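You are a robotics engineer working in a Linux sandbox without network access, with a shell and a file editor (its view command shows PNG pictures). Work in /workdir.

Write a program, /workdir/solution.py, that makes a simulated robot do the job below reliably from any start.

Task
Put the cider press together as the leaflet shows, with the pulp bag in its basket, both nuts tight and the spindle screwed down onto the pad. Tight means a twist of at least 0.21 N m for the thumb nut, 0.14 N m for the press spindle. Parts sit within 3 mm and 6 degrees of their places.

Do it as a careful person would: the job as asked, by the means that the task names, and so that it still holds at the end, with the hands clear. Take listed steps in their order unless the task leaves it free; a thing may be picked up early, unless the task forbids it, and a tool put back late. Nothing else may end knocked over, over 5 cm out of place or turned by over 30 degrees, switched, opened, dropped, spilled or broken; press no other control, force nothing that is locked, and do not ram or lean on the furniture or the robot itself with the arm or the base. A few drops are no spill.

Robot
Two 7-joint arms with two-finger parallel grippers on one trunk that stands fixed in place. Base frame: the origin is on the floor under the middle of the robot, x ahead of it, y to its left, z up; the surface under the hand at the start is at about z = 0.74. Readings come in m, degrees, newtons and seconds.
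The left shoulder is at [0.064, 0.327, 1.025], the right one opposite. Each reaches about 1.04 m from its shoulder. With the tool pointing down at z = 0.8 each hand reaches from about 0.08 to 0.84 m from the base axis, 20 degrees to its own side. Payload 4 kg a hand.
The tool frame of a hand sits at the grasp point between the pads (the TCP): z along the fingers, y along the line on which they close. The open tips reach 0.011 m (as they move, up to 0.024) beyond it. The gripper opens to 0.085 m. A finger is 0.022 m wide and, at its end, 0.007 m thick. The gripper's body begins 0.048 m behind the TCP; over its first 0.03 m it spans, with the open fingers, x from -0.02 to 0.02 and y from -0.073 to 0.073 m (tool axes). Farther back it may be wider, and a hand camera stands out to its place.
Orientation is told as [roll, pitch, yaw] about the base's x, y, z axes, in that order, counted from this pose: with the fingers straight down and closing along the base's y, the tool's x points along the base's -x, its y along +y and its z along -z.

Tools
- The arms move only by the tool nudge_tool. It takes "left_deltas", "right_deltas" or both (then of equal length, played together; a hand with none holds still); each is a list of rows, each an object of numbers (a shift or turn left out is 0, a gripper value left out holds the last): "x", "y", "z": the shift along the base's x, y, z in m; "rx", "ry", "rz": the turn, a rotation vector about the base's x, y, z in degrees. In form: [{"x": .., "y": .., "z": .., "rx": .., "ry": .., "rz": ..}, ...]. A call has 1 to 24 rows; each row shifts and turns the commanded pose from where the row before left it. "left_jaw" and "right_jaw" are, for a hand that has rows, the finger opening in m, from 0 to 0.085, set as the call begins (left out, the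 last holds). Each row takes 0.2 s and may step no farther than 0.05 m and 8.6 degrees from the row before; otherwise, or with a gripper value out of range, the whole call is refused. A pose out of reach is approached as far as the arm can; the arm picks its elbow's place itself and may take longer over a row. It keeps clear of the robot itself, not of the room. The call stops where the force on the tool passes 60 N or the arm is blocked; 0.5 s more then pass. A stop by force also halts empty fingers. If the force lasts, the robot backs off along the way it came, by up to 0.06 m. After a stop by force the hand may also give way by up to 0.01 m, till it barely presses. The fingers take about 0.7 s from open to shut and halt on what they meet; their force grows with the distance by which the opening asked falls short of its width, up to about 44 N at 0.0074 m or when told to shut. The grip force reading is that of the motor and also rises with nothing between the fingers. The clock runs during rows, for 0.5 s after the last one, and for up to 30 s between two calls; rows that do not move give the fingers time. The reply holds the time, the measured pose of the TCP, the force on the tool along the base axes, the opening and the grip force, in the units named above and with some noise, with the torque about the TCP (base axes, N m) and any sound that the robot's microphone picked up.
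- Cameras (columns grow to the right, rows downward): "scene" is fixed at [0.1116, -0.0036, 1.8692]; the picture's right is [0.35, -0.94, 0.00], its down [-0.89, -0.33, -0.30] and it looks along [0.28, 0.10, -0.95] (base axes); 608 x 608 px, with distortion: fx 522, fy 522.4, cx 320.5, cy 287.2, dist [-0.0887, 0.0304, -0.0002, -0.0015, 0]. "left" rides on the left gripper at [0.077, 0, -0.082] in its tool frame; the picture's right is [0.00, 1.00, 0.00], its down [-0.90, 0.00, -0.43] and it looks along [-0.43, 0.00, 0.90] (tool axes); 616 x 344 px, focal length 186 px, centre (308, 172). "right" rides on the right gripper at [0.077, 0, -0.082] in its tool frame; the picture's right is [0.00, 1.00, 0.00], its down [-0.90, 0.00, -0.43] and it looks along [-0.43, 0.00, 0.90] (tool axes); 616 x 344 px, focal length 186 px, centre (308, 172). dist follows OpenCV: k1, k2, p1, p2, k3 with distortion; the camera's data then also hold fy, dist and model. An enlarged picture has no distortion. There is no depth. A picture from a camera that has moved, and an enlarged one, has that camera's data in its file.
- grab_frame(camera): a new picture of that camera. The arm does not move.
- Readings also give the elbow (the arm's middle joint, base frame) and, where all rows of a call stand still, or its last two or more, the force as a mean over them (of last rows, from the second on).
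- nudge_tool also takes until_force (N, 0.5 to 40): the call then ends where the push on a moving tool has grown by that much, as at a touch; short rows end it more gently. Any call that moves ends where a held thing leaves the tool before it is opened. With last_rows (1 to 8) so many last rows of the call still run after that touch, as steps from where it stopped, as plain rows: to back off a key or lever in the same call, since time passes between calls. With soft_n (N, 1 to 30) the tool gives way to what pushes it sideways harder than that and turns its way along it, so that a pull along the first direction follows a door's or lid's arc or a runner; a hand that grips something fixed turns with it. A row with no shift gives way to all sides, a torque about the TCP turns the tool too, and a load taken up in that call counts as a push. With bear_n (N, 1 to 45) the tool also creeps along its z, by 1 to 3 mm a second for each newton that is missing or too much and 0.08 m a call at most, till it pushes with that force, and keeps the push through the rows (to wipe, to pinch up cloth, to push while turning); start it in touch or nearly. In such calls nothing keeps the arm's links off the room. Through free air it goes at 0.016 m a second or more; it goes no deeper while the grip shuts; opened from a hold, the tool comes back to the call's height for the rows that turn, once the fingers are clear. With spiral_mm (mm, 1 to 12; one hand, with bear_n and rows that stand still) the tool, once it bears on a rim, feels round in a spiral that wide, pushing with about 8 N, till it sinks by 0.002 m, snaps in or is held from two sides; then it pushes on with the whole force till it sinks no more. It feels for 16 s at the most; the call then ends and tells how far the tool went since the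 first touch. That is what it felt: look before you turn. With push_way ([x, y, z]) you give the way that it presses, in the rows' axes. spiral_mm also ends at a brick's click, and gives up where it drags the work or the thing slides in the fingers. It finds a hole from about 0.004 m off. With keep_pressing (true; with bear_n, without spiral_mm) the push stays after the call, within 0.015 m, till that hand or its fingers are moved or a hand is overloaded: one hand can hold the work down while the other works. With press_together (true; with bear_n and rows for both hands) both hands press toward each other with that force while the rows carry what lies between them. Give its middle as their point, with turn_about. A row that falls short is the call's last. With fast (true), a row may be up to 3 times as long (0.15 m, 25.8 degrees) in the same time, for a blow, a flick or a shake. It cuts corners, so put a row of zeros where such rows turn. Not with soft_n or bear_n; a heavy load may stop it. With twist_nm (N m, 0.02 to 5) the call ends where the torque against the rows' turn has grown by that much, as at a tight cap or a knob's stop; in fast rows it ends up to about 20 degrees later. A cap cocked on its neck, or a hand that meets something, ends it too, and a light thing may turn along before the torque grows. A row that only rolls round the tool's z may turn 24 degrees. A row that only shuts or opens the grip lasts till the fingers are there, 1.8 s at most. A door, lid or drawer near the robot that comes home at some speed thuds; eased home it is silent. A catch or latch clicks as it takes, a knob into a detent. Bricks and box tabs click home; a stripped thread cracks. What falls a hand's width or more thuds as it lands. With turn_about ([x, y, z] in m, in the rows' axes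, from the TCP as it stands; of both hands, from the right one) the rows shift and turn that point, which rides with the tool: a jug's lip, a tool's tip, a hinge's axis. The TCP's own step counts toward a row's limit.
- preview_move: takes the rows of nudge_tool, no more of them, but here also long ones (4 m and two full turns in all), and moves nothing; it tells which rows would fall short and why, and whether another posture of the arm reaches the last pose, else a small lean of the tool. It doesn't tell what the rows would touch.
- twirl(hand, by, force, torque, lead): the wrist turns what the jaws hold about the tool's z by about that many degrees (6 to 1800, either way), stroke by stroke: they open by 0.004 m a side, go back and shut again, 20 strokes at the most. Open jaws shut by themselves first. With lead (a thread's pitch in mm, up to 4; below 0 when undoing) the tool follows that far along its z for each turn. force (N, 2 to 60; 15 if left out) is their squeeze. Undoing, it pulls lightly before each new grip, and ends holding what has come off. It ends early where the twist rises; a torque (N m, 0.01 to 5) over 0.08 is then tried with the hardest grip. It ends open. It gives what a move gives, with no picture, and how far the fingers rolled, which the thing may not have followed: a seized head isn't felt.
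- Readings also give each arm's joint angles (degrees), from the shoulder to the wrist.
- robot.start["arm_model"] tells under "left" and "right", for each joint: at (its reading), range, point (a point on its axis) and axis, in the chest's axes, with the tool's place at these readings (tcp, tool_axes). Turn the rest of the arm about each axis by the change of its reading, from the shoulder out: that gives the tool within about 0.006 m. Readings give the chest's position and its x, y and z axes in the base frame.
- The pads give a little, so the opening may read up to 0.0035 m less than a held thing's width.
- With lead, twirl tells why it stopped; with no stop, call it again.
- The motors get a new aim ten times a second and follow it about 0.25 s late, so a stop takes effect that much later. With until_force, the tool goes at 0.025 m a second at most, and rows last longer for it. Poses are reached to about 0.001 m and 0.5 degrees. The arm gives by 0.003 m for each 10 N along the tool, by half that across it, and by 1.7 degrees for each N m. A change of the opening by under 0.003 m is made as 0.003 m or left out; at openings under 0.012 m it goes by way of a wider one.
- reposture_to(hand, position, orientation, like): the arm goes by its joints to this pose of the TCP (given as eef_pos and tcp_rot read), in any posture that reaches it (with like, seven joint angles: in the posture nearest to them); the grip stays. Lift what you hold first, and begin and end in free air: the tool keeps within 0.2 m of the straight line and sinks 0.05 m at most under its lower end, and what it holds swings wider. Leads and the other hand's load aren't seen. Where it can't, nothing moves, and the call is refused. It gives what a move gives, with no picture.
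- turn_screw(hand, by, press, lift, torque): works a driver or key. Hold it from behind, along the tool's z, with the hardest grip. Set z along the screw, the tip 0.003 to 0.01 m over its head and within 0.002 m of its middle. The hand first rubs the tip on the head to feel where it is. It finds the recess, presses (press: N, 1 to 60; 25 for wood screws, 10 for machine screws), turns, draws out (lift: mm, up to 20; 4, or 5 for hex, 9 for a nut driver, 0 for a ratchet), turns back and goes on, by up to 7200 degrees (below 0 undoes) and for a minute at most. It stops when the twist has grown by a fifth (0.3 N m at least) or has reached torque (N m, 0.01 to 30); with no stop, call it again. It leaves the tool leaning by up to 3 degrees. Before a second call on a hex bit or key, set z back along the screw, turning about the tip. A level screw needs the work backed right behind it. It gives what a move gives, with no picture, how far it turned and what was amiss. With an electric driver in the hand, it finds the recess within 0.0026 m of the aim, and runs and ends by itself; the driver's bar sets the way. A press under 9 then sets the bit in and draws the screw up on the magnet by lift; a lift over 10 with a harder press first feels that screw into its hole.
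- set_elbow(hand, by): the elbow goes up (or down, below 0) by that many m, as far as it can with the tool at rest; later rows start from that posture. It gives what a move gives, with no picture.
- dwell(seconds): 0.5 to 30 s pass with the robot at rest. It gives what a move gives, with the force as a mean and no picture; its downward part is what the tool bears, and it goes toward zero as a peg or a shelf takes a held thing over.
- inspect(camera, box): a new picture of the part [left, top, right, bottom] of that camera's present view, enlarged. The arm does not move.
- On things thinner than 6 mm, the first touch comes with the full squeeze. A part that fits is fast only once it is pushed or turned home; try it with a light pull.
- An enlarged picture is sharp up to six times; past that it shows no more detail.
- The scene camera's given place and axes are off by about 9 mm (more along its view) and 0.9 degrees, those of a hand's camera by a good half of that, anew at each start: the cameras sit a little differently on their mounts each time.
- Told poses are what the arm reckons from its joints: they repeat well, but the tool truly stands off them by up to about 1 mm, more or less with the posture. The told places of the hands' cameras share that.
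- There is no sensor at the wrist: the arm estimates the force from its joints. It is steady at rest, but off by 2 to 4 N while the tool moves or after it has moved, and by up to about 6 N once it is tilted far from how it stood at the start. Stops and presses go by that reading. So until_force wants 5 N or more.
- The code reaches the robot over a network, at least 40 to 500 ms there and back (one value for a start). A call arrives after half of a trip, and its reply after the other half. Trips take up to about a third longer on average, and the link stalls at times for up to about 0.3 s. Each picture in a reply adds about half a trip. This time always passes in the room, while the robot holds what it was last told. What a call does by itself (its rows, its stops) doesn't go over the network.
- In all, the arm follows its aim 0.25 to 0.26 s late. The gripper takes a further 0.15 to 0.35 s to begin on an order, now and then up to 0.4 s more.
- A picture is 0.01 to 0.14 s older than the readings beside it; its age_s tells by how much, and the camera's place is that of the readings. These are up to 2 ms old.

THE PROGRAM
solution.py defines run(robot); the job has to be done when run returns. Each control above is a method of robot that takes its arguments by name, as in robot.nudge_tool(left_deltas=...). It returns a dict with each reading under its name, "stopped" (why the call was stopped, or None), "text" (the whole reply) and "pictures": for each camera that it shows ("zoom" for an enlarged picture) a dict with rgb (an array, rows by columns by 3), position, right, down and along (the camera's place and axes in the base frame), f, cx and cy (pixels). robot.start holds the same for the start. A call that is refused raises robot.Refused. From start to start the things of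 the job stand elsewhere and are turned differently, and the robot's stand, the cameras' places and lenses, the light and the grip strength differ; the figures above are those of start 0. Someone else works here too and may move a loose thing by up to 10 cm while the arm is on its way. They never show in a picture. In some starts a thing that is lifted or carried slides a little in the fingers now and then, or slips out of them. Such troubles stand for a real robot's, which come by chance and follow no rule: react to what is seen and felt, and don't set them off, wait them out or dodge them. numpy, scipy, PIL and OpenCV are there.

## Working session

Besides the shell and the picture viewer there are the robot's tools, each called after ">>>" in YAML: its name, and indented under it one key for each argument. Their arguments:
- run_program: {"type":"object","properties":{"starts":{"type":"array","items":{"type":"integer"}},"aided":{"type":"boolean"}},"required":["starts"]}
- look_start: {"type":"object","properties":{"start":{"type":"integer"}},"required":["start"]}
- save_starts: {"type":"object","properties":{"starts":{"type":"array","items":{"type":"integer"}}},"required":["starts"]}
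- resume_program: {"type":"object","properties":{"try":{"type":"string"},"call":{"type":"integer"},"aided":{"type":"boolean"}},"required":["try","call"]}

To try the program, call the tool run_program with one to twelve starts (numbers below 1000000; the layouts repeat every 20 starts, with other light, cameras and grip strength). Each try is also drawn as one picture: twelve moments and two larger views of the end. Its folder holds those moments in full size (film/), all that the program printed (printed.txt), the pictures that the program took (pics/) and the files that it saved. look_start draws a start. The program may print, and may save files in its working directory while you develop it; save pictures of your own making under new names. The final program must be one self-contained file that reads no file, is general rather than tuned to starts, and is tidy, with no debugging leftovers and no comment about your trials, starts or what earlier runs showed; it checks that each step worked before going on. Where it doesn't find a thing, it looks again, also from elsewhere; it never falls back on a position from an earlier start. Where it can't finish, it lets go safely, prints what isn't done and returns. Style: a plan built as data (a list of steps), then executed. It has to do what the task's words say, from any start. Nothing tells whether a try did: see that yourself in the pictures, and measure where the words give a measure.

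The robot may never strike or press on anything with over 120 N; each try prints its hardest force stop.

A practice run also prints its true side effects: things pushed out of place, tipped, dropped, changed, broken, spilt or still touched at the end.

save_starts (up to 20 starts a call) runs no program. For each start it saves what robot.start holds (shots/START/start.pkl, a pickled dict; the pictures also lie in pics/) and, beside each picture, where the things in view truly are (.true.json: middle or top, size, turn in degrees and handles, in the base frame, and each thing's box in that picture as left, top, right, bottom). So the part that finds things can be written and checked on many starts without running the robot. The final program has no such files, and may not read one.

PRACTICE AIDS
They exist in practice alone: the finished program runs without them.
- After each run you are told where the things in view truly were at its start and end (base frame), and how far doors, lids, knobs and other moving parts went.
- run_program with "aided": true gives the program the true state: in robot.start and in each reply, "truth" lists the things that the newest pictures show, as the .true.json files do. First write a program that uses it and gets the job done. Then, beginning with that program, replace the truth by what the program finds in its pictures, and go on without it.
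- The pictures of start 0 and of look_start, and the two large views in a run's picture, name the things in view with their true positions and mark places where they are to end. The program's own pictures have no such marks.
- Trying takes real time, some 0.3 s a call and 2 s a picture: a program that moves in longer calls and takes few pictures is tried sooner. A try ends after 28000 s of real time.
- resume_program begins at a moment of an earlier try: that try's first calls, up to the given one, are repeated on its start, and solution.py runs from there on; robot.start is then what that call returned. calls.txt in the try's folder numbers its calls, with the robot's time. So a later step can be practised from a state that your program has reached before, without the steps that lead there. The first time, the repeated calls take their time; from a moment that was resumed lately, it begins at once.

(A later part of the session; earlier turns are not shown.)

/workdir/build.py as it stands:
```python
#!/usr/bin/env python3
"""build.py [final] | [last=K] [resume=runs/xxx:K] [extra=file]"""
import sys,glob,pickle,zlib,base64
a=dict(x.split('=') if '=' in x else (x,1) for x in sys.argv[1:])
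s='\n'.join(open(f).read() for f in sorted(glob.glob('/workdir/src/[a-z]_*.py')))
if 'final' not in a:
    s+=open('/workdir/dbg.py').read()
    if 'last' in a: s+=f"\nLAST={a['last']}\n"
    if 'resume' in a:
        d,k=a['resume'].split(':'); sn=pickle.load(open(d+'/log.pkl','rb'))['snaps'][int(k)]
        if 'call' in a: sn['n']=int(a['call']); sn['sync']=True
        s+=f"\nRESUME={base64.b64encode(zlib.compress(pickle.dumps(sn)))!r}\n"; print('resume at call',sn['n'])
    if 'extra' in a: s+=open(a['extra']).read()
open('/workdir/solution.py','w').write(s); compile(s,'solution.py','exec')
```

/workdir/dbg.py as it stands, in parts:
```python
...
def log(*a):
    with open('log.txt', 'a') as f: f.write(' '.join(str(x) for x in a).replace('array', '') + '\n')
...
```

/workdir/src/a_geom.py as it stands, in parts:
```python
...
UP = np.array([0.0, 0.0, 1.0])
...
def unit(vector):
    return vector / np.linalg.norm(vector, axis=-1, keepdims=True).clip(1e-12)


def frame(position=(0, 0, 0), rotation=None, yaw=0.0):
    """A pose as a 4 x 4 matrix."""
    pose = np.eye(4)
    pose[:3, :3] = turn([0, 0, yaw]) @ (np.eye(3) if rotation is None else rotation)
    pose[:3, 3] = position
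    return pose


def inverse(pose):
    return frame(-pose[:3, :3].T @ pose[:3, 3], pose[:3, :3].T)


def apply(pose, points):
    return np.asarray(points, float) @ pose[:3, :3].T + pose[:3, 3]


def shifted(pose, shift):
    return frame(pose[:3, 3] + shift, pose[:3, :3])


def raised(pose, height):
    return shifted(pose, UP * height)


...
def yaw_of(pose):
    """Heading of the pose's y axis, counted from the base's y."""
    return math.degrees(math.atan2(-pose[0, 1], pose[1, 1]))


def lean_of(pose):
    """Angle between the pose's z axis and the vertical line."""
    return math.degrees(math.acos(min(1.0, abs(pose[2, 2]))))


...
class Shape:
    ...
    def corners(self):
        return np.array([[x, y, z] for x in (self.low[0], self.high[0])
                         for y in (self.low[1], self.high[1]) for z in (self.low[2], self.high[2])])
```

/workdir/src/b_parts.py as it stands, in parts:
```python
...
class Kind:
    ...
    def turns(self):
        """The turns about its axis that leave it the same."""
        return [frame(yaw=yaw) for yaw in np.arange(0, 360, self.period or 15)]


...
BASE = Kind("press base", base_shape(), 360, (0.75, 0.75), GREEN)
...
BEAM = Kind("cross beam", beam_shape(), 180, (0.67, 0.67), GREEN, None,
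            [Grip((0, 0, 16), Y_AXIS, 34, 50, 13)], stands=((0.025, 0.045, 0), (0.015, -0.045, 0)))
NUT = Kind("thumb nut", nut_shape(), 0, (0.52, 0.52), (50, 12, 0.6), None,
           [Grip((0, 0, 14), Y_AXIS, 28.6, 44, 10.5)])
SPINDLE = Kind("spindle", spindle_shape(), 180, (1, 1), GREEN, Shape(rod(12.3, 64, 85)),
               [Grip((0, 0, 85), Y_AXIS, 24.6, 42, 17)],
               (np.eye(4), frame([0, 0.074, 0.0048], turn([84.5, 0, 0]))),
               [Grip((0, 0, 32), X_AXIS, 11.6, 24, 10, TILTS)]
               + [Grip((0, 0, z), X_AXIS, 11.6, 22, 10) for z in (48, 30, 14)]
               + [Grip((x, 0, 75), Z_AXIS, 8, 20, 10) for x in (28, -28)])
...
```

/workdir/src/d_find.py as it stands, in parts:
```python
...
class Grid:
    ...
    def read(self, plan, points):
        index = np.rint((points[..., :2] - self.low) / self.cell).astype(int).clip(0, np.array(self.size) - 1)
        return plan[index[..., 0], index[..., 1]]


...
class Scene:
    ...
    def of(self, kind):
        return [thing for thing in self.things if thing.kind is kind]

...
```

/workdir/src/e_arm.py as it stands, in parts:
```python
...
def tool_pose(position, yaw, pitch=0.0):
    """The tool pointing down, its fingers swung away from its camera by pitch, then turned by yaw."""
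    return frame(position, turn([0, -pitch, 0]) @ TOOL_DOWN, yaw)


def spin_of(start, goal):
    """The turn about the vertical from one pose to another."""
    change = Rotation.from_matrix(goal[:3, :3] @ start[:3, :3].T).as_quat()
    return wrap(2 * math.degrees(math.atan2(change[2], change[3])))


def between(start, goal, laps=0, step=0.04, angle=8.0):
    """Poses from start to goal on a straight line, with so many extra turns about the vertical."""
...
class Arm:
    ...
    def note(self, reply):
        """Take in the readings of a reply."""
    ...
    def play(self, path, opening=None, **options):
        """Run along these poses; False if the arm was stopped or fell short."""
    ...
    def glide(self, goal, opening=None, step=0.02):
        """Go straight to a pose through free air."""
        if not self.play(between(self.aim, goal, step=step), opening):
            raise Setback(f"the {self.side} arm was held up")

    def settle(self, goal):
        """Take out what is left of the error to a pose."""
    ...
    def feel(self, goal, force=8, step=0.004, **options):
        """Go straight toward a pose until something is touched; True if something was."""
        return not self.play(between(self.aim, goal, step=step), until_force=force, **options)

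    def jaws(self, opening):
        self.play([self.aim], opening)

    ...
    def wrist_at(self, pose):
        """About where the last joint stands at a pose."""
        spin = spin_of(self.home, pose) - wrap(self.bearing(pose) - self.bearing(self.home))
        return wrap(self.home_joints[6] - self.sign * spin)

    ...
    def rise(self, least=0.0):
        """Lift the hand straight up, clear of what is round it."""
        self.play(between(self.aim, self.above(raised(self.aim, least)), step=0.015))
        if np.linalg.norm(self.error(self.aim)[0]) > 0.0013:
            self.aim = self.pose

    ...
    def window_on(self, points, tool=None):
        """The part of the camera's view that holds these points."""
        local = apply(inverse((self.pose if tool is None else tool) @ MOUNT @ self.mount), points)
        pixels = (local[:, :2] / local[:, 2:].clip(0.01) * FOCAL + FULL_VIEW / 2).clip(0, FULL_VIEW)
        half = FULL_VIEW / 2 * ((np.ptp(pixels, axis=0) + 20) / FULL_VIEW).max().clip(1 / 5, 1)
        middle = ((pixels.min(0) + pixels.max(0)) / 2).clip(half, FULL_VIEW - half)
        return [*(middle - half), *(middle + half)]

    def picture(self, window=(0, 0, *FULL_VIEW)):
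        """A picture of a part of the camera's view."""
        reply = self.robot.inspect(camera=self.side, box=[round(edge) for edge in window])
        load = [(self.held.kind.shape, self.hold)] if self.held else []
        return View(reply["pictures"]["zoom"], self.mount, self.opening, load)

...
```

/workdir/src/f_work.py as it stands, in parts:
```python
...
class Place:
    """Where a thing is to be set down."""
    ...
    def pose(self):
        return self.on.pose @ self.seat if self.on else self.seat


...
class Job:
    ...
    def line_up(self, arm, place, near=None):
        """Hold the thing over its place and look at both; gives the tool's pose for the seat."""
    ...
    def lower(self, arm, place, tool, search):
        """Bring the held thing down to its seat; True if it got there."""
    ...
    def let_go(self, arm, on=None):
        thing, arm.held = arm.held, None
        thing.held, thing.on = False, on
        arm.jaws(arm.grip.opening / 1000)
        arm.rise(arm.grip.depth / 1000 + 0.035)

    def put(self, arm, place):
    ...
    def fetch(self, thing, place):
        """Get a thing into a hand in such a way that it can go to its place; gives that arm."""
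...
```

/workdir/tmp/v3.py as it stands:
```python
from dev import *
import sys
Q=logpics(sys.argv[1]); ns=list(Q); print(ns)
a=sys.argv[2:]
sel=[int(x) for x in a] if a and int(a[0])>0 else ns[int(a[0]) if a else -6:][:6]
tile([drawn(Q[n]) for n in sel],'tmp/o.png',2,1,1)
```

```bash
cd /workdir
cat > tmp/x3.py <<'EOF'
def extra(job):
    nut = job.scene.of(NUT)[0]; base = job.scene.of(BASE)[0]
    job.scene.of(NUT)[1].pose = base.pose @ frame([-0.1183, 0, 0.172])
    job.arms[1].rise(0.04)
    old = Job.check_hold
    Job.check_hold = lambda *a: None
    place = Place(base, frame([0.1183, 0, 0.172]), 0.010, 8, NUT.turns())
    arm = job.fetch(nut, place)
    place.turns = [min(NUT.turns(), key=lambda s: abs(arm.wrist_at(place.pose() @ s @ inverse(arm.hold)) + arm.sign * 140))]
    tool = job.line_up(arm, place)
    job.lower(arm, place, tool, False)
    axis = frame(nut.pose[:3, 3])
    arm.play([axis @ frame(yaw=-a) @ inverse(axis) @ arm.aim for a in np.arange(1, 37) * 8], bear_n=5)
    arm.aim = arm.pose
    arm.feel(raised(arm.aim, 0.006), force=6, step=0.001)
    arm.held = None; nut.held = False
    for by in (1800, 720):
        r = arm.robot.twirl(hand=arm.side, by=by, force=15, torque=0.36, lead=1.25)
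        arm.note(r); arm.aim = arm.pose
        if r['stopped']: break
    arm.rise(0.04)
    Job.check_hold = old
    sp = job.scene.of(SPINDLE)[0]
    place = Place(job.scene.of(BEAM)[0], frame([0, 0, -0.008]), 0.024, 8, [frame(yaw=y) for y in range(0, 360, 15)])
    arm = job.fetch(sp, place)
    place.turns = [min(place.turns, key=lambda s: abs(arm.wrist_at(place.pose() @ s @ inverse(arm.hold)) + arm.sign * 140))]
    tool = job.line_up(arm, place)
    job.lower(arm, place, tool, False)
    def pic(): arm.picture(arm.window_on(apply(sp.pose, SPINDLE.shape.corners() * 1.2)))
    pic()
    for k in range(4):
        axis = frame(sp.pose[:3, 3])
        arm.play([axis @ frame(yaw=-a) @ inverse(axis) @ arm.aim for a in np.arange(1, 10) * 8], bear_n=5)
    arm.aim = arm.pose
    arm.feel(raised(arm.aim, 0.006), force=6, step=0.001); pic()
EOF
./build.py resume=runs/012_start4:14 call=368 extra=tmp/x3.py
```

```text
resume at call 368
```

>>> resume_program:
  try: "runs/014_start4"
  call: 368
  aided: true

```text
start 4: the program ran to its end; ended at 936 s after 75 calls; force stops 0; side effects: none; picture: runs/016_start4/film.png
truly, at the start (base frame, m): press base middle [0.397, -0.035, 0.831], turned 179.0 degrees; pocket ring middle [0.341, 0.22, 0.752], turned -82.0 degrees; stave middle [0.475, 0.375, 0.792], turned -91.0 degrees; stave middle [0.474, 0.309, 0.792], turned -91.0 degrees; stave middle [0.474, 0.243, 0.792], turned -91.0 degrees; stave middle [0.473, 0.177, 0.792], turned -91.0 degrees; stave middle [0.52, 0.375, 0.792], turned -91.0 degrees; stave middle [0.519, 0.309, 0.792], turned -91.0 degrees; stave middle [0.519, 0.243, 0.792], turned -91.0 degrees; stave middle [0.518, 0.177, 0.792], turned -91.0 degrees; top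 hoop middle [0.388, -0.29, 0.75], turned 79.0 degrees; pulp bag middle [0.333, 0.401, 0.784], turned -51.0 degrees; pressing plate middle [0.338, -0.518, 0.755], turned -56.0 degrees; pressure pad middle [0.639, -0.162, 0.748], turned 69.0 degrees; cross beam middle [0.529, -0.312, 0.748], turned -81.0 degrees; thumb nut middle [0.62, -0.306, 0.747], turned -24.0 degrees
truly, at the end (base frame, m): press base middle [0.397, -0.035, 0.831], turned 179.0 degrees; pocket ring middle [0.397, -0.046, 0.788], turned -91.0 degrees; stave middle [0.418, 0.004, 0.826], turned -24.0 degrees; stave middle [0.378, 0.004, 0.826], turned -159.0 degrees; stave middle [0.348, -0.025, 0.826], turned -114.0 degrees; stave middle [0.346, -0.065, 0.826], turned -68.0 degrees; stave middle [0.375, -0.095, 0.826], turned -24.0 degrees; stave middle [0.417, -0.096, 0.826], turned -159.0 degrees; stave middle [0.447, -0.067, 0.826], turned -113.0 degrees; top hoop middle [0.397, -0.046, 0.864], turned 134.0 degrees; pulp bag middle [0.397, -0.046, 0.826], turned -113.0 degrees; pressing plate middle [0.397, -0.048, 0.863], turned 17.0 degrees; pressure pad middle [0.396, -0.048, 0.88], turned 83.0 degrees; cross beam middle [0.397, -0.047, 0.904], turned 178.0 degrees; thumb nut middle [0.279, -0.043, 0.92], turned -82.0 degrees; press spindle middle [0.434, 0.372, 0.767], turned -43.0 degrees
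 call last):
  File "solution.py", line 1517, in run
    extra(job)
    ~~~~~^^^^^
  File "solution.py", line 1549, in extra
    arm = job.fetch(sp, place)
  File "solution.py", line 1368, in fetch
    grasp = self.take(thing, place)
  File "solution.py", line 1261, in take
    self.locate(thing, [arm.picture()])
    ~~~~~~~~~~~^^^^^^^^^^^^^^^^^^^^^^^^
  File "solution.py", line 1460, in new
    r = old(s, *a, **k); fn(s, r, pre, _time.process_time() - t0, *a, **k); return r
  File "solution.py", line 1158, in locate
    raise Missing(thing)
<run_path>.Missing: the spindle is not where it was
```

```bash
cd /workdir && cat > L <<'EOF'
#!/bin/bash
# L run : short log (no plain moves)
sed 's/ q=\[[^]]* \([-0-9]*\)\]/ q7=\1/' runs/$1/log.txt | grep -v inspec | grep -E -v '^#[0-9]+ nudge_ . deltas=[^ ]* (jaw=[0-9.]* )?(until_force=8 )?t=[^S]*$' | cut -c1-${2:-300}
EOF
chmod +x L; ./L 016_start4; ./py tmp/v3.py 016_start4 -9
```

```text
CHOOSE thumb nut right (0, 0, 14) yaw -165 lean 0 final 0.1s
   refine thumb nut [ 1.1 -0.1  0.   0.   0.   0. ] 0.67
   refine thumb nut [ 1.1 -0.1  0.   0.   0.   0. ] 0.67
LOCATE thumb nut [ 1.1 -0.1  0.   0.   0.   0. ] true-est [ 87.9 359.9 172. ] yaw 0.0 tilt 0 c [0.515, -0.05, 0.919] 0.1s
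   refine press base [-0.8 -0.2  0.   0.   0.   0. ] 0.79
#385 nudge_ r deltas=9r[0.0,0.0,-21.0,0.0,0.0,0.0] until_force=10 t=722.2 p=[279.4 -42.5 949. ] e=[1. -0.9 15.9][-0.2 -0.1 0.4] F=[2 -1 0] Tz=0.13 w=26.9 q7=117 STOP=stopped in row 6 (right hand): felt
LOWER True [ 0.3 -0.4 10.1]
#386 nudge_ r deltas=24r[-0.3,-0.3,0.0,-0.0,0.0,-192.0] bear_n=5 t=727.8 p=[279.1 -42.2 945.9] e=[-0. 0.6 -3.1][-0.4 -0.1 -0.2] F=[-2 -2 5] Tz=-0.02 w=26.9 q7=-55
#387 nudge_ r deltas=12r[0.0,0.3,0.0,0.0,0.0,-96.0] bear_n=5 t=730.9 p=[278.6 -42.6 945.6] e=[-0.6 -0.1 -3.4][0. 0.2 -0.3] F=[-1 0 4] Tz=0.24 w=26.9 q7=-146
#388 nudge_ r deltas=7r[0.0,0.0,6.0,0.0,0.0,0.0] until_force=6 t=732.7 p=[278.6 -42.6 945.6] e=[0. 0. -6.][0.1 -0.1 -0. ] F=[0 0 0] Tz=0.19 w=26.9 q7=-146 STOP=stopped in row 6 (right hand): felt
#389 twirl r by=1800 force=15 torque=0.36 lead=1.25 t=792.1 p=[278.9 -42.2 943.8] e=[0.3 0.4 -1.8][-0.4 0.9 -10. ] F=[1 1 1] Tz=0.07 w=40.6 q7=-155 STOP= fingers rolled: 730.0 | strokes: 5
#390 twirl r by=720 force=15 torque=0.36 lead=1.25 t=851.4 p=[278.8 -41.8 941.9] e=[-0.1 0.4 -1.9][0.3 -0.7 -0.4] F=[0 -2 1] Tz=-0.08 w=40.6 q7=-156 STOP= fingers rolled: 720.0 | strokes: 5
CHOOSE spindle left (0, 0, 48) yaw 171 lean 0 ('stage', ([0.2983, 0.1763, 0.7444])) 1.1s
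#394 repost r t=863.0 p=[420.2 -450. 1079.5] e=[0.2 -0. -0.5][0. -0.1 0.2] F=[0 1 -1] Tz=-0.04 w=40.6 q7=105
   refine spindle [ 5.3 -0.5  0.8  0.4 -1.6 -0.6] 0.64
   refine spindle [ 8.5 -1.6  2.  -0.9 -3.5 -5.7] 0.64
LOCATE spindle [ 5.3 -0.4  0.8  1.  -1.7  1.1]  0.5s
HOLD [-0.3  0.1 -0.3 -0.8  0.8  0.6] 
#416 nudge_ l deltas=5r[0.0,0.0,-11.0,0.0,0.0,0.0] until_force=10 t=893.1 p=[345.2 169.9 765.7] e=[-0.5 1.4 5. ][-0.2 -0. 0.1] F=[-2 0 1] Tz=0.18 w=11.2 q7=-34 STOP=stopped in row 5 (left hand): felt
LOWER True [-0.9  0.5 -1.6]
CHOOSE spindle left (0, 0, 32) yaw -10 lean 45 ('stage', ([0.5687, 0.2751, 0.75  ])) 0.1s
   refine spindle [ 4.5 -0.8  1.1  0.  -1.4 -0.2] 0.6
   refine spindle [ 7.6 -0.5  2.4 -1.7 -4.9  0.1] 0.64
   refine spindle [-1.7 -1.   0.   0.   0.  -0. ] 0.37
   refine spindle [-1.8 -5.3  0.   0.   0.  -6.1] 0.37
   refine spindle [-4.2  5.6  0.   0.   0.  -3.2] 0.27
LOCATE spindle [ 4.2  2.2  1.5  0.5 -3.   6.7]  0.6s
HOLD [ 0.6  0.1 -0.  -0.3 -0.   0. ] 
#439 nudge_ l deltas=12r[0.0,0.0,-28.0,0.0,0.0,0.0] until_force=10 t=929.3 p=[579.7 264. 798.4] e=[0.5 0.6 2.8][0.4 0.5 0.3] F=[-2 -1 2] Tz=0.23 w=11.5 q7=19
LOWER True [ 0.1 -0.1 -4.3]
CHOOSE spindle left (0, 0, 85) yaw -136 lean 0 final 0.1s
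#442 nudge_ l deltas=13r[-10.4,11.2,24.8,-0.8,-33.6,90.7] jaw=0.042 t=936.0 p=[568.8 275.6 893.8] e=[-0.5 0.7 -0.9][-0.3 0.4 -0.5] F=[-1 0 -1] Tz=0.14 w=41.9 q7=-56 STOP= heard: thud
LOCATE rack [ 0.9 -0.   0.   0.   0.  -0. ]  0.8s
   refine spindle [ 3.5 -2.5 -0.  -0.   0.  -4.1] 0.28
Traceback (most recent call last):
  File "solution.py", line 1517, in run
    extra(job)
    ~~~~~^^^^^
  File "solution.py", line 1549, in extra
    arm = job.fetch(sp, place)
  File "solution.py", line 1368, in fetch
    grasp = self.take(thing, place)
  File "solution.py", line 1261, in take
    self.locate(thing, [arm.picture()])
    ~~~~~~~~~~~^^^^^^^^^^^^^^^^^^^^^^^^
  File "solution.py", line 1460, in new
    r = old(s, *a, **k); fn(s, r, pre, _time.process_time() - t0, *a, **k); return r
  File "solution.py", line 1158, in locate
    raise Missing(thing)
<run_path>.Missing: the spindle is not where it was

[371, 379, 381, 396, 398, 409, 411, 420, 422, 433, 435, 443]
```

View /workdir/tmp/o.png

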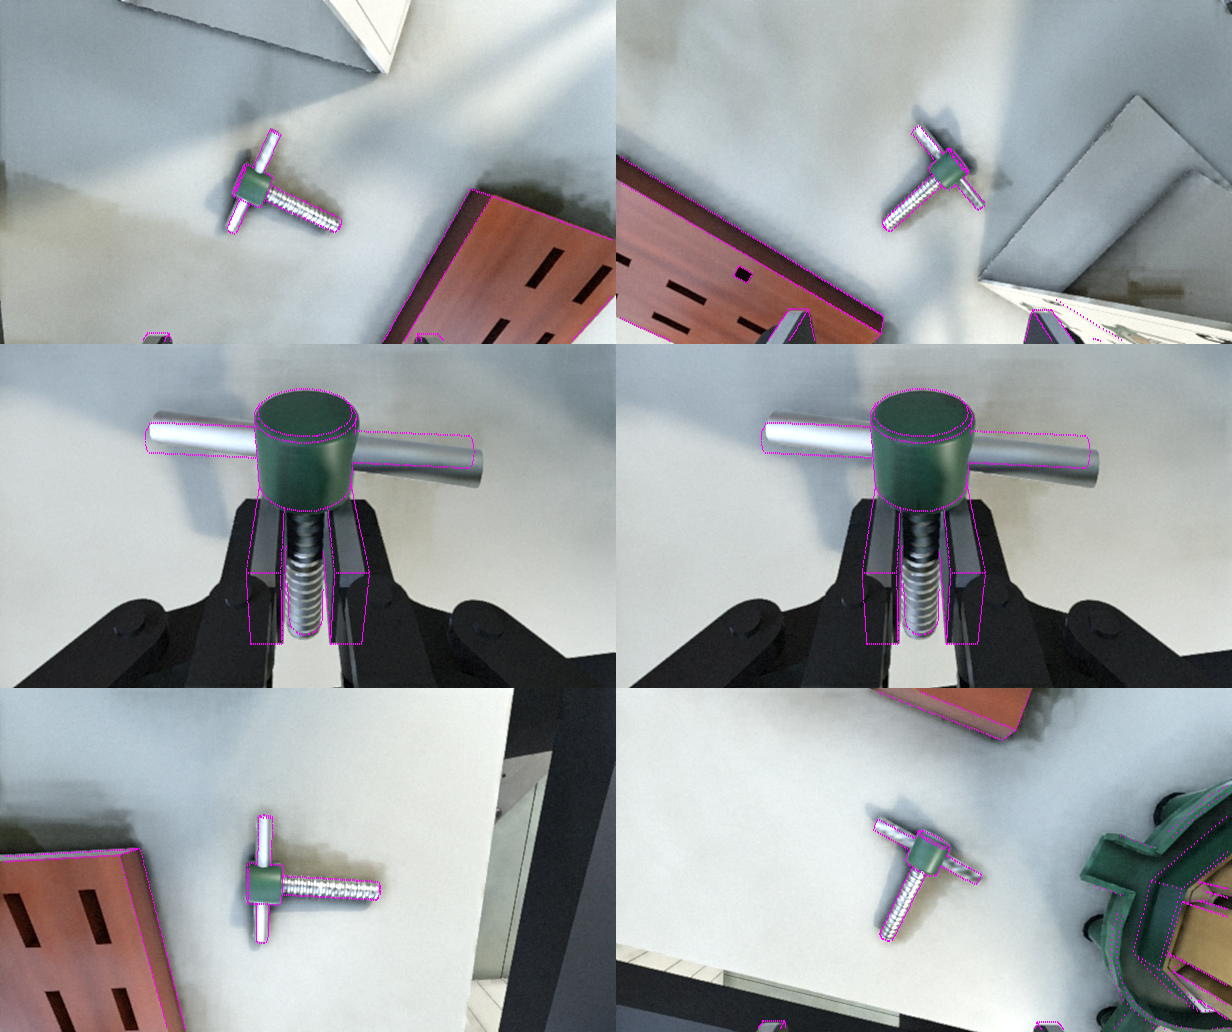

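```bash
cd /workdir && tail -32 runs/016_start4/log.txt | grep '^#4[34]' | sed 's/ q=\[[^]]*\]//' | cut -c1-200 | tail -8;  ./py tmp/v3.py 016_start4 433 435 443 381
```

```text
#436 nudge_ l deltas=1r[-0.0,0.3,0.0,0.1,-0.2,-0.3] t=924.6 p=[579.8 264. 835.1] e=[0.2 -0.1 0.8][-0. 0.4 0.4] F=[-1 -1 -3] Tz=0.03 w=11.5
#437 nudge_ l deltas=2r[0.0,0.0,-9.6,-0.0,0.0,0.0] until_force=8 t=925.6 p=[580. 265. 826.1] e=[0.4 0.9 1.4][0.2 0.2 0.2] F=[-1 -1 -2] Tz=0.04 w=11.5
#438 nudge_ l deltas=1r[-0.3,-0.7,-1.1,-0.2,-0.1,-0.1] t=926.3 p=[579.7 263.7 824.5] e=[0.5 0.3 0.9][0.4 0.3 0.3] F=[-1 -1 -2] Tz=0.07 w=11.5
#439 nudge_ l deltas=12r[0.0,0.0,-28.0,0.0,0.0,0.0] until_force=10 t=929.3 p=[579.7 264. 798.4] e=[0.5 0.6 2.8][0.4 0.5 0.3] F=[-2 -1 2] Tz=0.23 w=11.5
#440 nudge_ l deltas=1r[0.0,0.0,0.0,0.0,0.0,0.0] jaw=0.024 t=930.5 p=[579.9 263.7 796.5] e=[0.7 0.3 0.9][0.3 0. 0.4] F=[-1 -1 -1] Tz=0.09 w=23.7
#441 nudge_ l deltas=5r[0.0,0.0,73.1,0.0,0.0,0.0] t=932.0 p=[579.7 263.7 869.9] e=[0.5 0.3 1.3][0.1 -0.1 0.4] F=[-2 0 -3] Tz=-0.09 w=24.0
#442 nudge_ l deltas=13r[-10.4,11.2,24.8,-0.8,-33.6,90.7] jaw=0.042 t=936.0 p=[568.8 275.6 893.8] e=[-0.5 0.7 -0.9][-0.3 0.4 -0.5] F=[-1 0 -1] Tz=0.14 w=41.9 STOP= heard: thud
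#443 inspec l box=[0, 0, 616, 344]
[371, 379, 381, 396, 398, 409, 411, 420, 422, 433, 435, 443]
```

View /workdir/tmp/o.png

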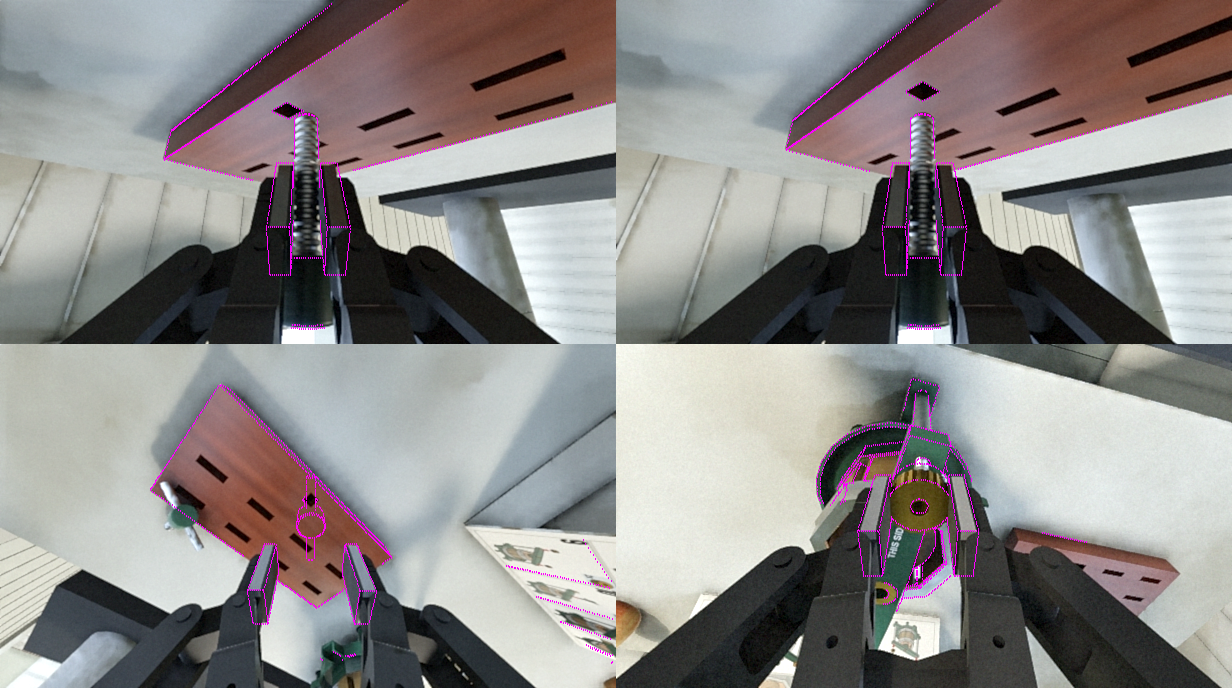

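```bash
cd /workdir && python3 - <<'EOF'
def sub(f,a,b,c=1):
    s=open(f).read(); assert a in s,(f,a); open(f,'w').write(s.replace(a,b,c))
sub('src/f_work.py','''        arm.rise(arm.grip.depth / 1000 + 0.035)
''','''        if lean_of(arm.aim) > 30:
            arm.glide(shifted(arm.aim, -0.04 * unit(arm.aim[:3, 2] * [1, 1, 0.3])), step=0.01)
        arm.rise(arm.grip.depth / 1000 + 0.035)
''')
EOF
cat > tmp/x3.py <<'EOF'
def st(): return [(t['centre'], t['yaw'], t['tilt']) for t in STATE['truth'] if t['name'] in ('press spindle', 'pressure pad', 'cross beam')]
def extra(job):
    base = job.scene.of(BASE)[0]
    for n, x in zip(job.scene.of(NUT), (0.1183, -0.1183)): n.pose = base.pose @ frame([x, 0, 0.172])
    arm = job.arms[1]
    r = arm.robot.twirl(hand=arm.side, by=720, force=15, torque=0.36, lead=1.25)
    arm.note(r); arm.aim = arm.pose
    arm.rise(0.04)
    sp = job.scene.of(SPINDLE)[0]
    place = Place(job.scene.of(BEAM)[0], frame([0, 0, -0.008]), 0.024, 8, [frame(yaw=y) for y in range(0, 360, 15)])
    arm = job.fetch(sp, place)
    place.turns = [min(place.turns, key=lambda s: abs(arm.wrist_at(place.pose() @ s @ inverse(arm.hold)) + arm.sign * 140))]
    tool = job.line_up(arm, place)
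    job.lower(arm, place, tool, False)
    def pic(): arm.picture(arm.window_on(apply(sp.pose, SPINDLE.shape.corners() * 1.2))); log(st())
    pic()
    for k in range(4):
        axis = frame(sp.pose[:3, 3])
        arm.play([axis @ frame(yaw=-a) @ inverse(axis) @ arm.aim for a in np.arange(1, 10) * 8], bear_n=5)
    arm.aim = arm.pose
    arm.feel(raised(arm.aim, 0.006), force=6, step=0.001); pic()
EOF
./build.py resume=runs/012_start4:14 call=390 extra=tmp/x3.py
```

```text
resume at call 390
```

>>> resume_program:
  try: "runs/016_start4"
  call: 390
  aided: true

```text
start 4: the program ran to its end; ended at 1016 s after 75 calls; force stops 0; side effects: cp screw is still touched; picture: runs/017_start4/film.png
truly, at the start (base frame, m): press base middle [0.397, -0.035, 0.831], turned 179.0 degrees; pocket ring middle [0.341, 0.22, 0.752], turned -82.0 degrees; stave middle [0.475, 0.375, 0.792], turned -91.0 degrees; stave middle [0.474, 0.309, 0.792], turned -91.0 degrees; stave middle [0.474, 0.243, 0.792], turned -91.0 degrees; stave middle [0.473, 0.177, 0.792], turned -91.0 degrees; stave middle [0.52, 0.375, 0.792], turned -91.0 degrees; stave middle [0.519, 0.309, 0.792], turned -91.0 degrees; stave middle [0.519, 0.243, 0.792], turned -91.0 degrees; stave middle [0.518, 0.177, 0.792], turned -91.0 degrees; top hoop middle [0.388, -0.29, 0.75], turned 79.0 degrees; pulp bag middle [0.333, 0.401, 0.784], turned -51.0 degrees; pressing plate middle [0.338, -0.518, 0.755], turned -56.0 degrees; pressure pad middle [0.639, -0.162, 0.748], turned 69.0 degrees; cross beam middle [0.529, -0.312, 0.748], turned -81.0 degrees; thumb nut middle [0.62, -0.306, 0.747], turned -24.0 degrees
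truly, at the end (base frame, m): press base middle [0.397, -0.035, 0.831], turned 178.0 degrees; pocket ring middle [0.397, -0.046, 0.788], turned -91.0 degrees; stave middle [0.447, -0.026, 0.826], turned -69.0 degrees; stave middle [0.418, 0.004, 0.826], turned -24.0 degrees; stave middle [0.378, 0.004, 0.826], turned -159.0 degrees; stave middle [0.348, -0.025, 0.826], turned -114.0 degrees; stave middle [0.346, -0.065, 0.826], turned -68.0 degrees; stave middle [0.375, -0.095, 0.826], turned -24.0 degrees; stave middle [0.417, -0.096, 0.826], turned -159.0 degrees; stave middle [0.447, -0.067, 0.826], turned -113.0 degrees; top hoop middle [0.396, -0.045, 0.864], turned 134.0 degrees; pulp bag middle [0.397, -0.046, 0.826], turned -113.0 degrees; pressing plate middle [0.397, -0.048, 0.863], turned 17.0 degrees; pressure pad middle [0.396, -0.048, 0.88], turned 83.0 degrees; cross beam middle [0.397, -0.047, 0.904], turned 178.0 degrees; thumb nut middle [0.515, -0.05, 0.919], turned 107.0 degrees
```

```bash
cd /workdir && ./L 017_start4 | grep -v '   refine spindle'; ./py tmp/v3.py 017_start4 -5
```

```text
#391 twirl r by=720 force=15 torque=0.36 lead=1.25 t=903.7 p=[278.6 -42.6 940.9] e=[-0.2 -0.7 -1. ][-0.4 -0.4 149. ] F=[0 -1 1] Tz=-0.03 w=40.0 q7=-16 STOP=the twist at the wrist rose to the torque asked for fingers rolled: 425.0 | strokes: 5 | stopped: the twist at the wrist rose to the torque aske
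CHOOSE spindle left (0, 0, 48) yaw 171 lean 0 ('stage', ([0.2983, 0.1763, 0.7444])) 1.2s
#394 repost r t=912.0 p=[420.2 -449.1 1079.9] e=[0.2 0.9 -0.1][0.1 0.1 0.1] F=[1 1 0] Tz=0.03 w=40.0 q7=104
LOCATE spindle [ 5.2  0.7  0.7  2.9 -2.   1.7]  0.5s
HOLD [-0.8  0.  -1.1 -1.4  1.6  0.7] 
#413 nudge_ l deltas=5r[0.0,0.0,-11.0,0.0,0.0,0.0] until_force=10 t=939.6 p=[346.9 168.9 766.2] e=[1.7 -0.2 5.6][-0.2 -0.1 0.1] F=[0 0 -2] Tz=0.05 w=11.2 q7=-35 STOP=stopped in row 5 (left hand): felt
LOWER True [ 0.7 -0.3 -0.2]
CHOOSE spindle left (0, 0, 32) yaw -9 lean 45 ('stage', ([0.5687, 0.2751, 0.75  ])) 0.1s
LOCATE spindle [ 3.8  1.1  0.7  0.7 -2.5  7.7]  0.6s
HOLD [ 0.4  0.   0.   0.1 -0.1 -0. ] 
#438 nudge_ l deltas=12r[0.0,0.0,-28.0,0.0,0.0,0.0] until_force=10 t=978.1 p=[579.3 263.9 797.2] e=[-0. -1.1 1.7][-0.4 0.1 0.1] F=[-1 -1 2] Tz=0.23 w=11.5 q7=20
LOWER True [ 0.4 -0.7 -4.5]
CHOOSE spindle left (0, 0, 85) yaw -136 lean 0 final 0.1s
LOCATE rack [ 0.9 -0.2  0.   0.   0.  -0. ]  0.9s
LOCATE spindle [ 0.4  0.1 -0.   0.  -0.   3.1]  0.9s
HOLD [-1.9  0.1  1.1 -0.   1.6 -0.3] 
   refine cross beam [ 0.5 -2.1  0.   0.   0.  -0.1] 0.77
#458 nudge_ l deltas=15r[0.0,0.0,-35.0,0.0,0.0,0.0] until_force=10 t=1004.5 p=[397.5 -46.4 999.4] e=[0.3 -2.8 23.9][-0.2 0.2 0.2] F=[-2 -2 0] Tz=0.05 w=25.0 q7=-138 STOP=stopped in row 9 (left hand): felt
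LOWER False [ 0.4 -2.  17.9]
[([0.396, -0.048, 0.88], 83.0, 0), ([0.397, -0.047, 0.904], 178.0, 0)]
#460 nudge_ l deltas=9r[2.6,-2.2,0.0,-0.0,0.0,-72.0] bear_n=5 t=1007.1 p=[398.7 -47.2 998.6] e=[-1.4 1.4 -0.8][-0.1 -0.1 -0.1] F=[-3 0 4] Tz=0.15 w=25.0 q7=-72
#461 nudge_ l deltas=9r[-3.4,-3.3,0.0,0.0,0.0,-72.0] bear_n=5 t=1009.6 p=[398. -48.6 997.8] e=[1.3 3.3 -1.6][-0.2 -0. 0.2] F=[1 1 3] Tz=0.14 w=25.0 q7=-9
#462 nudge_ l deltas=9r[-5.3,3.6,0.0,0.0,-0.0,-72.0] bear_n=5 t=1012.1 p=[396.4 -48.2 997. ] e=[5. 0.1 -2.4][-0.4 -0.1 0.2] F=[9 -5 2] Tz=0.18 w=25.0 q7=54
#463 nudge_ l deltas=9r[3.2,7.7,0.0,-0.0,-0.0,-72.0] bear_n=5 t=1014.5 p=[396. -46.3 996.2] e=[1.3 -5.7 -3.2][-0.9 -0.5 -0.2] F=[5 -15 2] Tz=0.01 w=25.0 q7=118
#464 nudge_ l deltas=7r[0.0,0.0,6.0,0.0,0.0,0.0] until_force=6 t=1015.5 p=[396. -46.7 996.2] e=[0. -0.4 -6. ][0. 0. 0.] F=[0 -1 -3] Tz=0.18 w=25.0 q7=118 STOP=stopped in row 2 (left hand): felt
[([0.396, -0.048, 0.88], 83.0, 0), ([0.397, -0.047, 0.904], 178.0, 0)]
[396, 398, 407, 409, 417, 419, 430, 432, 443, 451, 453, 459, 465]
```

View /workdir/tmp/o.png

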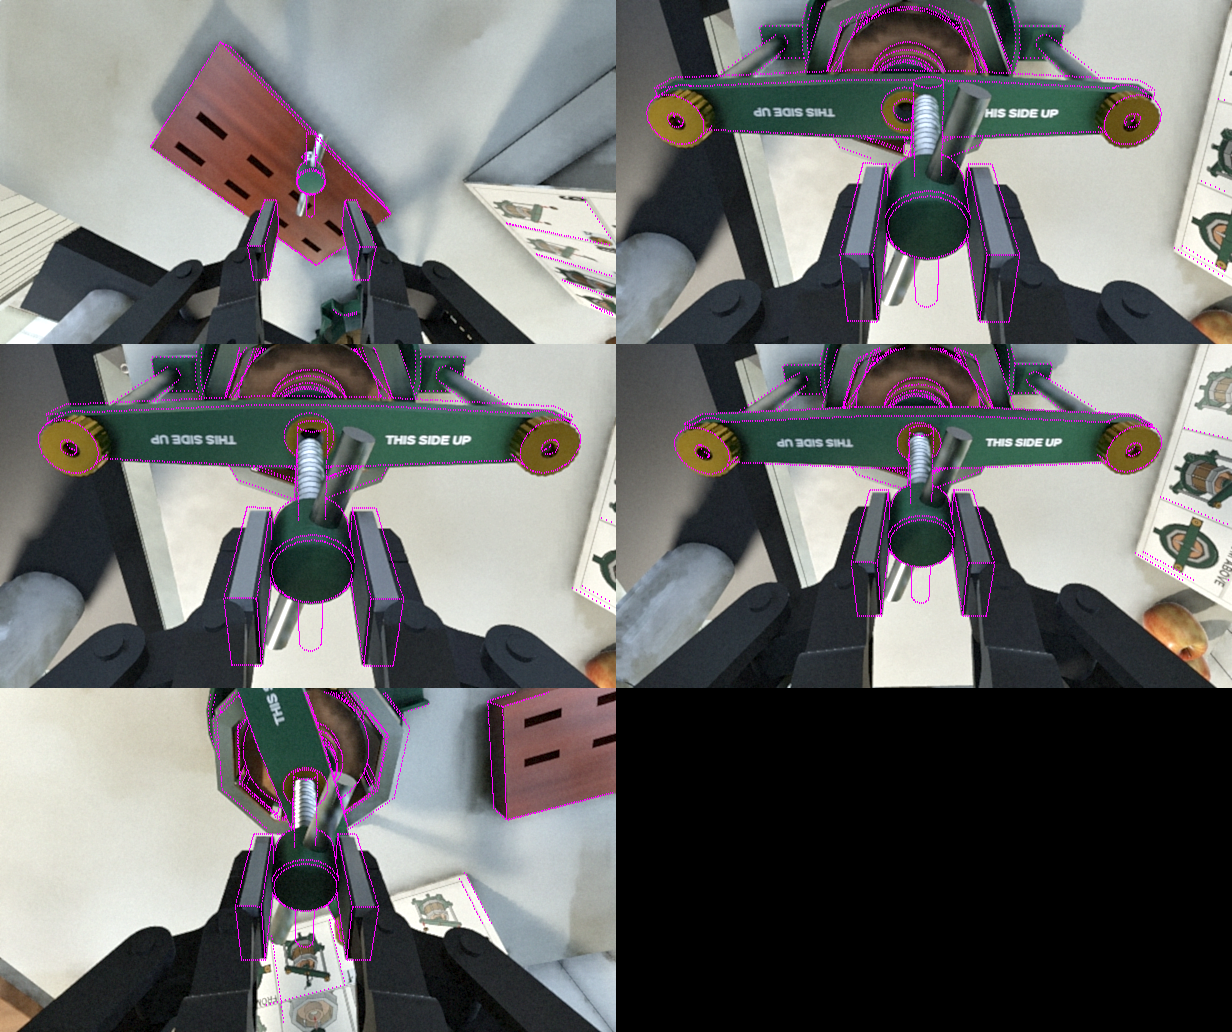

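```bash
cd /workdir
cat > tmp/x4.py <<'EOF'
def st(): return [(t['centre'], t['yaw'], t['tilt']) for t in STATE['truth'] if t['name'] in ('press base', 'pressure pad', 'cross beam', 'pressing plate')]
def extra(job):
    arm = job.arms[0]; R = arm.robot
    def tz():
        r = R.r.dwell(seconds=1); STATE['n'] += 1
        return r['left_wrist_torque'][2]
    arm.jaws(0.042); z = arm.aim[2, 3]
    top = tool_pose([0.3968, -0.0462, z], yaw_of(arm.aim) - 15)
    for k in range(10):
        arm.glide(raised(arm.aim, 0.024), 0.042)
        start = frame(top[:3, 3], top[:3, :3], 179.9)
        arm.play(between(arm.aim, raised(start, 0.024), 0 if spin_of(arm.aim, start) > 0 else 1))
        arm.feel(start); arm.settle(start); arm.jaws(0.0)
        s0 = arm.aim
        path = [frame(s0[:3, 3] - UP * 0.004 * a / 360, s0[:3, :3], -a) for a in np.arange(1, 25) * 7.5]
        ok = arm.play(path, twist_nm=0.12)
        log('turned', spin_of(s0, arm.pose), tz())
        top = raised(top, -0.002)
        if not ok and arm.pose[2, 3] < 0.985: break
        if not ok: top = arm.aim
        arm.jaws(0.042)
    y0 = yaw_of(arm.pose)
    for k in range(24):
        arm.play([arm.aim @ frame(yaw=2.0 if k < 12 else 3.0)])
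        t0 = arm.torque[2]; t = tz()
        if k % 6 == 5: arm.picture()
        log('ANG', round(yaw_of(arm.aim) - y0, 1), round(yaw_of(arm.pose) - y0, 1), t0, t, arm.opening, st() if k % 6 == 5 else '')
EOF
./build.py resume=runs/012_start4:14 call=465 extra=tmp/x4.py
```

```text
resume at call 465
```

>>> resume_program:
  try: "runs/017_start4"
  call: 465
  aided: true

```text
start 4: the program ran to its end; ended at 1131 s after 55 calls; force stops 0; side effects: none; picture: runs/018_start4/film.png
truly, at the start (base frame, m): press base middle [0.397, -0.035, 0.831], turned 179.0 degrees; pocket ring middle [0.341, 0.22, 0.752], turned -82.0 degrees; stave middle [0.475, 0.375, 0.792], turned -91.0 degrees; stave middle [0.474, 0.309, 0.792], turned -91.0 degrees; stave middle [0.474, 0.243, 0.792], turned -91.0 degrees; stave middle [0.473, 0.177, 0.792], turned -91.0 degrees; stave middle [0.52, 0.375, 0.792], turned -91.0 degrees; stave middle [0.519, 0.309, 0.792], turned -91.0 degrees; stave middle [0.519, 0.243, 0.792], turned -91.0 degrees; stave middle [0.518, 0.177, 0.792], turned -91.0 degrees; top hoop middle [0.388, -0.29, 0.75], turned 79.0 degrees; pulp bag middle [0.333, 0.401, 0.784], turned -51.0 degrees; pressing plate middle [0.338, -0.518, 0.755], turned -56.0 degrees; pressure pad middle [0.639, -0.162, 0.748], turned 69.0 degrees; cross beam middle [0.529, -0.312, 0.748], turned -81.0 degrees; thumb nut middle [0.62, -0.306, 0.747], turned -24.0 degrees
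truly, at the end (base frame, m): press base middle [0.397, -0.035, 0.831], turned 178.0 degrees; pocket ring middle [0.397, -0.046, 0.788], turned -91.0 degrees; stave middle [0.447, -0.026, 0.826], turned -69.0 degrees; stave middle [0.418, 0.004, 0.826], turned -24.0 degrees; stave middle [0.378, 0.004, 0.826], turned -159.0 degrees; stave middle [0.348, -0.025, 0.826], turned -114.0 degrees; stave middle [0.346, -0.065, 0.826], turned -68.0 degrees; stave middle [0.375, -0.095, 0.826], turned -24.0 degrees; stave middle [0.417, -0.096, 0.826], turned -159.0 degrees; stave middle [0.447, -0.067, 0.826], turned -113.0 degrees; top hoop middle [0.396, -0.045, 0.864], turned 134.0 degrees; pulp bag middle [0.397, -0.046, 0.826], turned -113.0 degrees; pressing plate middle [0.397, -0.048, 0.863], turned 17.0 degrees; pressure pad middle [0.396, -0.048, 0.88], turned 83.0 degrees; cross beam middle [0.397, -0.047, 0.904], turned 178.0 degrees; thumb nut middle [0.515, -0.049, 0.919], turned 107.0 degrees
aceback (most recent call last):
  File "solution.py", line 1519, in run
    extra(job)
    ~~~~~^^^^^
  File "solution.py", line 1539, in extra
    arm.feel(start); arm.settle(start); arm.jaws(0.0)
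                     ~~~~~~~~~~^^^^^^^
  File "solution.py", line 961, in settle
    self.glide(frame(self.aim[:3, 3] + 0.8 * shift, turn(0.8 * spin) @ self.aim[:3, :3]))
    ~~~~~~~~~~^^^^^^^^^^^^^^^^^^^^^^^^^^^^^^^^^^^^^^^^^^^^^^^^^^^^^^^^^^^^^^^^^^^^^^^^^^^
  File "solution.py", line 952, in glide
    raise Setback(f"the {self.side} arm was held up")
<run_path>.Setback: the left arm was held up
```

```bash
cd /workdir && ./L 018_start4; ./py tmp/v3.py 018_start4 -4
```

```text
#474 nudge_ l deltas=24r[0.0,0.0,-2.0,0.0,-0.0,-180.0] twist_nm=0.12 t=1033.7 p=[398. -48. 994.9] e=[0.1 -2.2 0.8][-0.4 -0.2 0. ] F=[2 -4 1] Tz=0.18 w=25.0 q7=133
turned -179.99178609075852 0.18
#481 nudge_ l deltas=24r[0.0,0.0,-2.0,0.0,-0.0,-180.0] twist_nm=0.12 t=1048.1 p=[396.6 -46.8 994.2] e=[-0.2 -0.6 1.9][0.3 0.1 171.7] F=[-1 0 0] Tz=0.2 w=25.0 q7=-18 STOP=stopped in row 3 (left hand): the torque grew by the amount asked
turned -8.268069798421323 0.21
#489 nudge_ l deltas=24r[0.0,0.0,-2.0,0.0,0.0,-180.0] twist_nm=0.12 t=1067.3 p=[398.1 -48.2 992.2] e=[1.1 -1. 0.2][-0.1 -0. -0.2] F=[1 -1 1] Tz=0.27 w=25.0 q7=-10
turned 179.80006981319912 0.25
#498 nudge_ l deltas=24r[0.0,0.0,-2.0,-0.0,-0.0,-180.0] twist_nm=0.12 t=1086.9 p=[398.5 -48.5 990.6] e=[2.8 -2.3 0.1][-0.3 -0.3 0.1] F=[4 -5 -1] Tz=0.23 w=25.0 q7=-11
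turned -179.9002583097258 0.23
#506 nudge_ l deltas=24r[0.0,0.0,-2.0,0.0,-0.0,-180.0] twist_nm=0.12 t=1106.5 p=[397.8 -48. 988.8] e=[0.6 -1.1 0.2][-0.2 -0.2 0.4] F=[2 -3 1] Tz=0.31 w=25.0 q7=-10
turned -179.6200004459605 0.3
#514 nudge_ l deltas=24r[0.0,0.0,-2.0,0.0,-0.0,-180.0] twist_nm=0.12 t=1122.5 p=[397. -46.5 988.7] e=[0.4 0.6 1.9][-0.1 -0. 142.9] F=[0 0 0] Tz=0.23 w=25.0 q7=-140 STOP=stopped in row 6 (left hand): the torque grew by the amount asked
turned -37.05986039564044 0.24
Traceback (most recent call last):
  File "solution.py", line 1519, in run
    extra(job)
    ~~~~~^^^^^
  File "solution.py", line 1539, in extra
    arm.feel(start); arm.settle(start); arm.jaws(0.0)
                     ~~~~~~~~~~^^^^^^^
  File "solution.py", line 961, in settle
    self.glide(frame(self.aim[:3, 3] + 0.8 * shift, turn(0.8 * spin) @ self.aim[:3, :3]))
    ~~~~~~~~~~^^^^^^^^^^^^^^^^^^^^^^^^^^^^^^^^^^^^^^^^^^^^^^^^^^^^^^^^^^^^^^^^^^^^^^^^^^^
  File "solution.py", line 952, in glide
    raise Setback(f"the {self.side} arm was held up")
<run_path>.Setback: the left arm was held up

[]Traceback (most recent call last):
  File "/workdir/tmp/v3.py", line 6, in <module>
    tile([drawn(Q[n]) for n in sel],'tmp/o.png',2,1,1)
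    ~~~~^^^^^^^^^^^^^^^^^^^^^^^^^^^^^^^^^^^^^^^^^^^^^^
  File "/workdir/show.py", line 10, in tile
    w=max(i.width for i in o);h=max(i.height for i in o)
ValueError: max() iterable argument is empty
```

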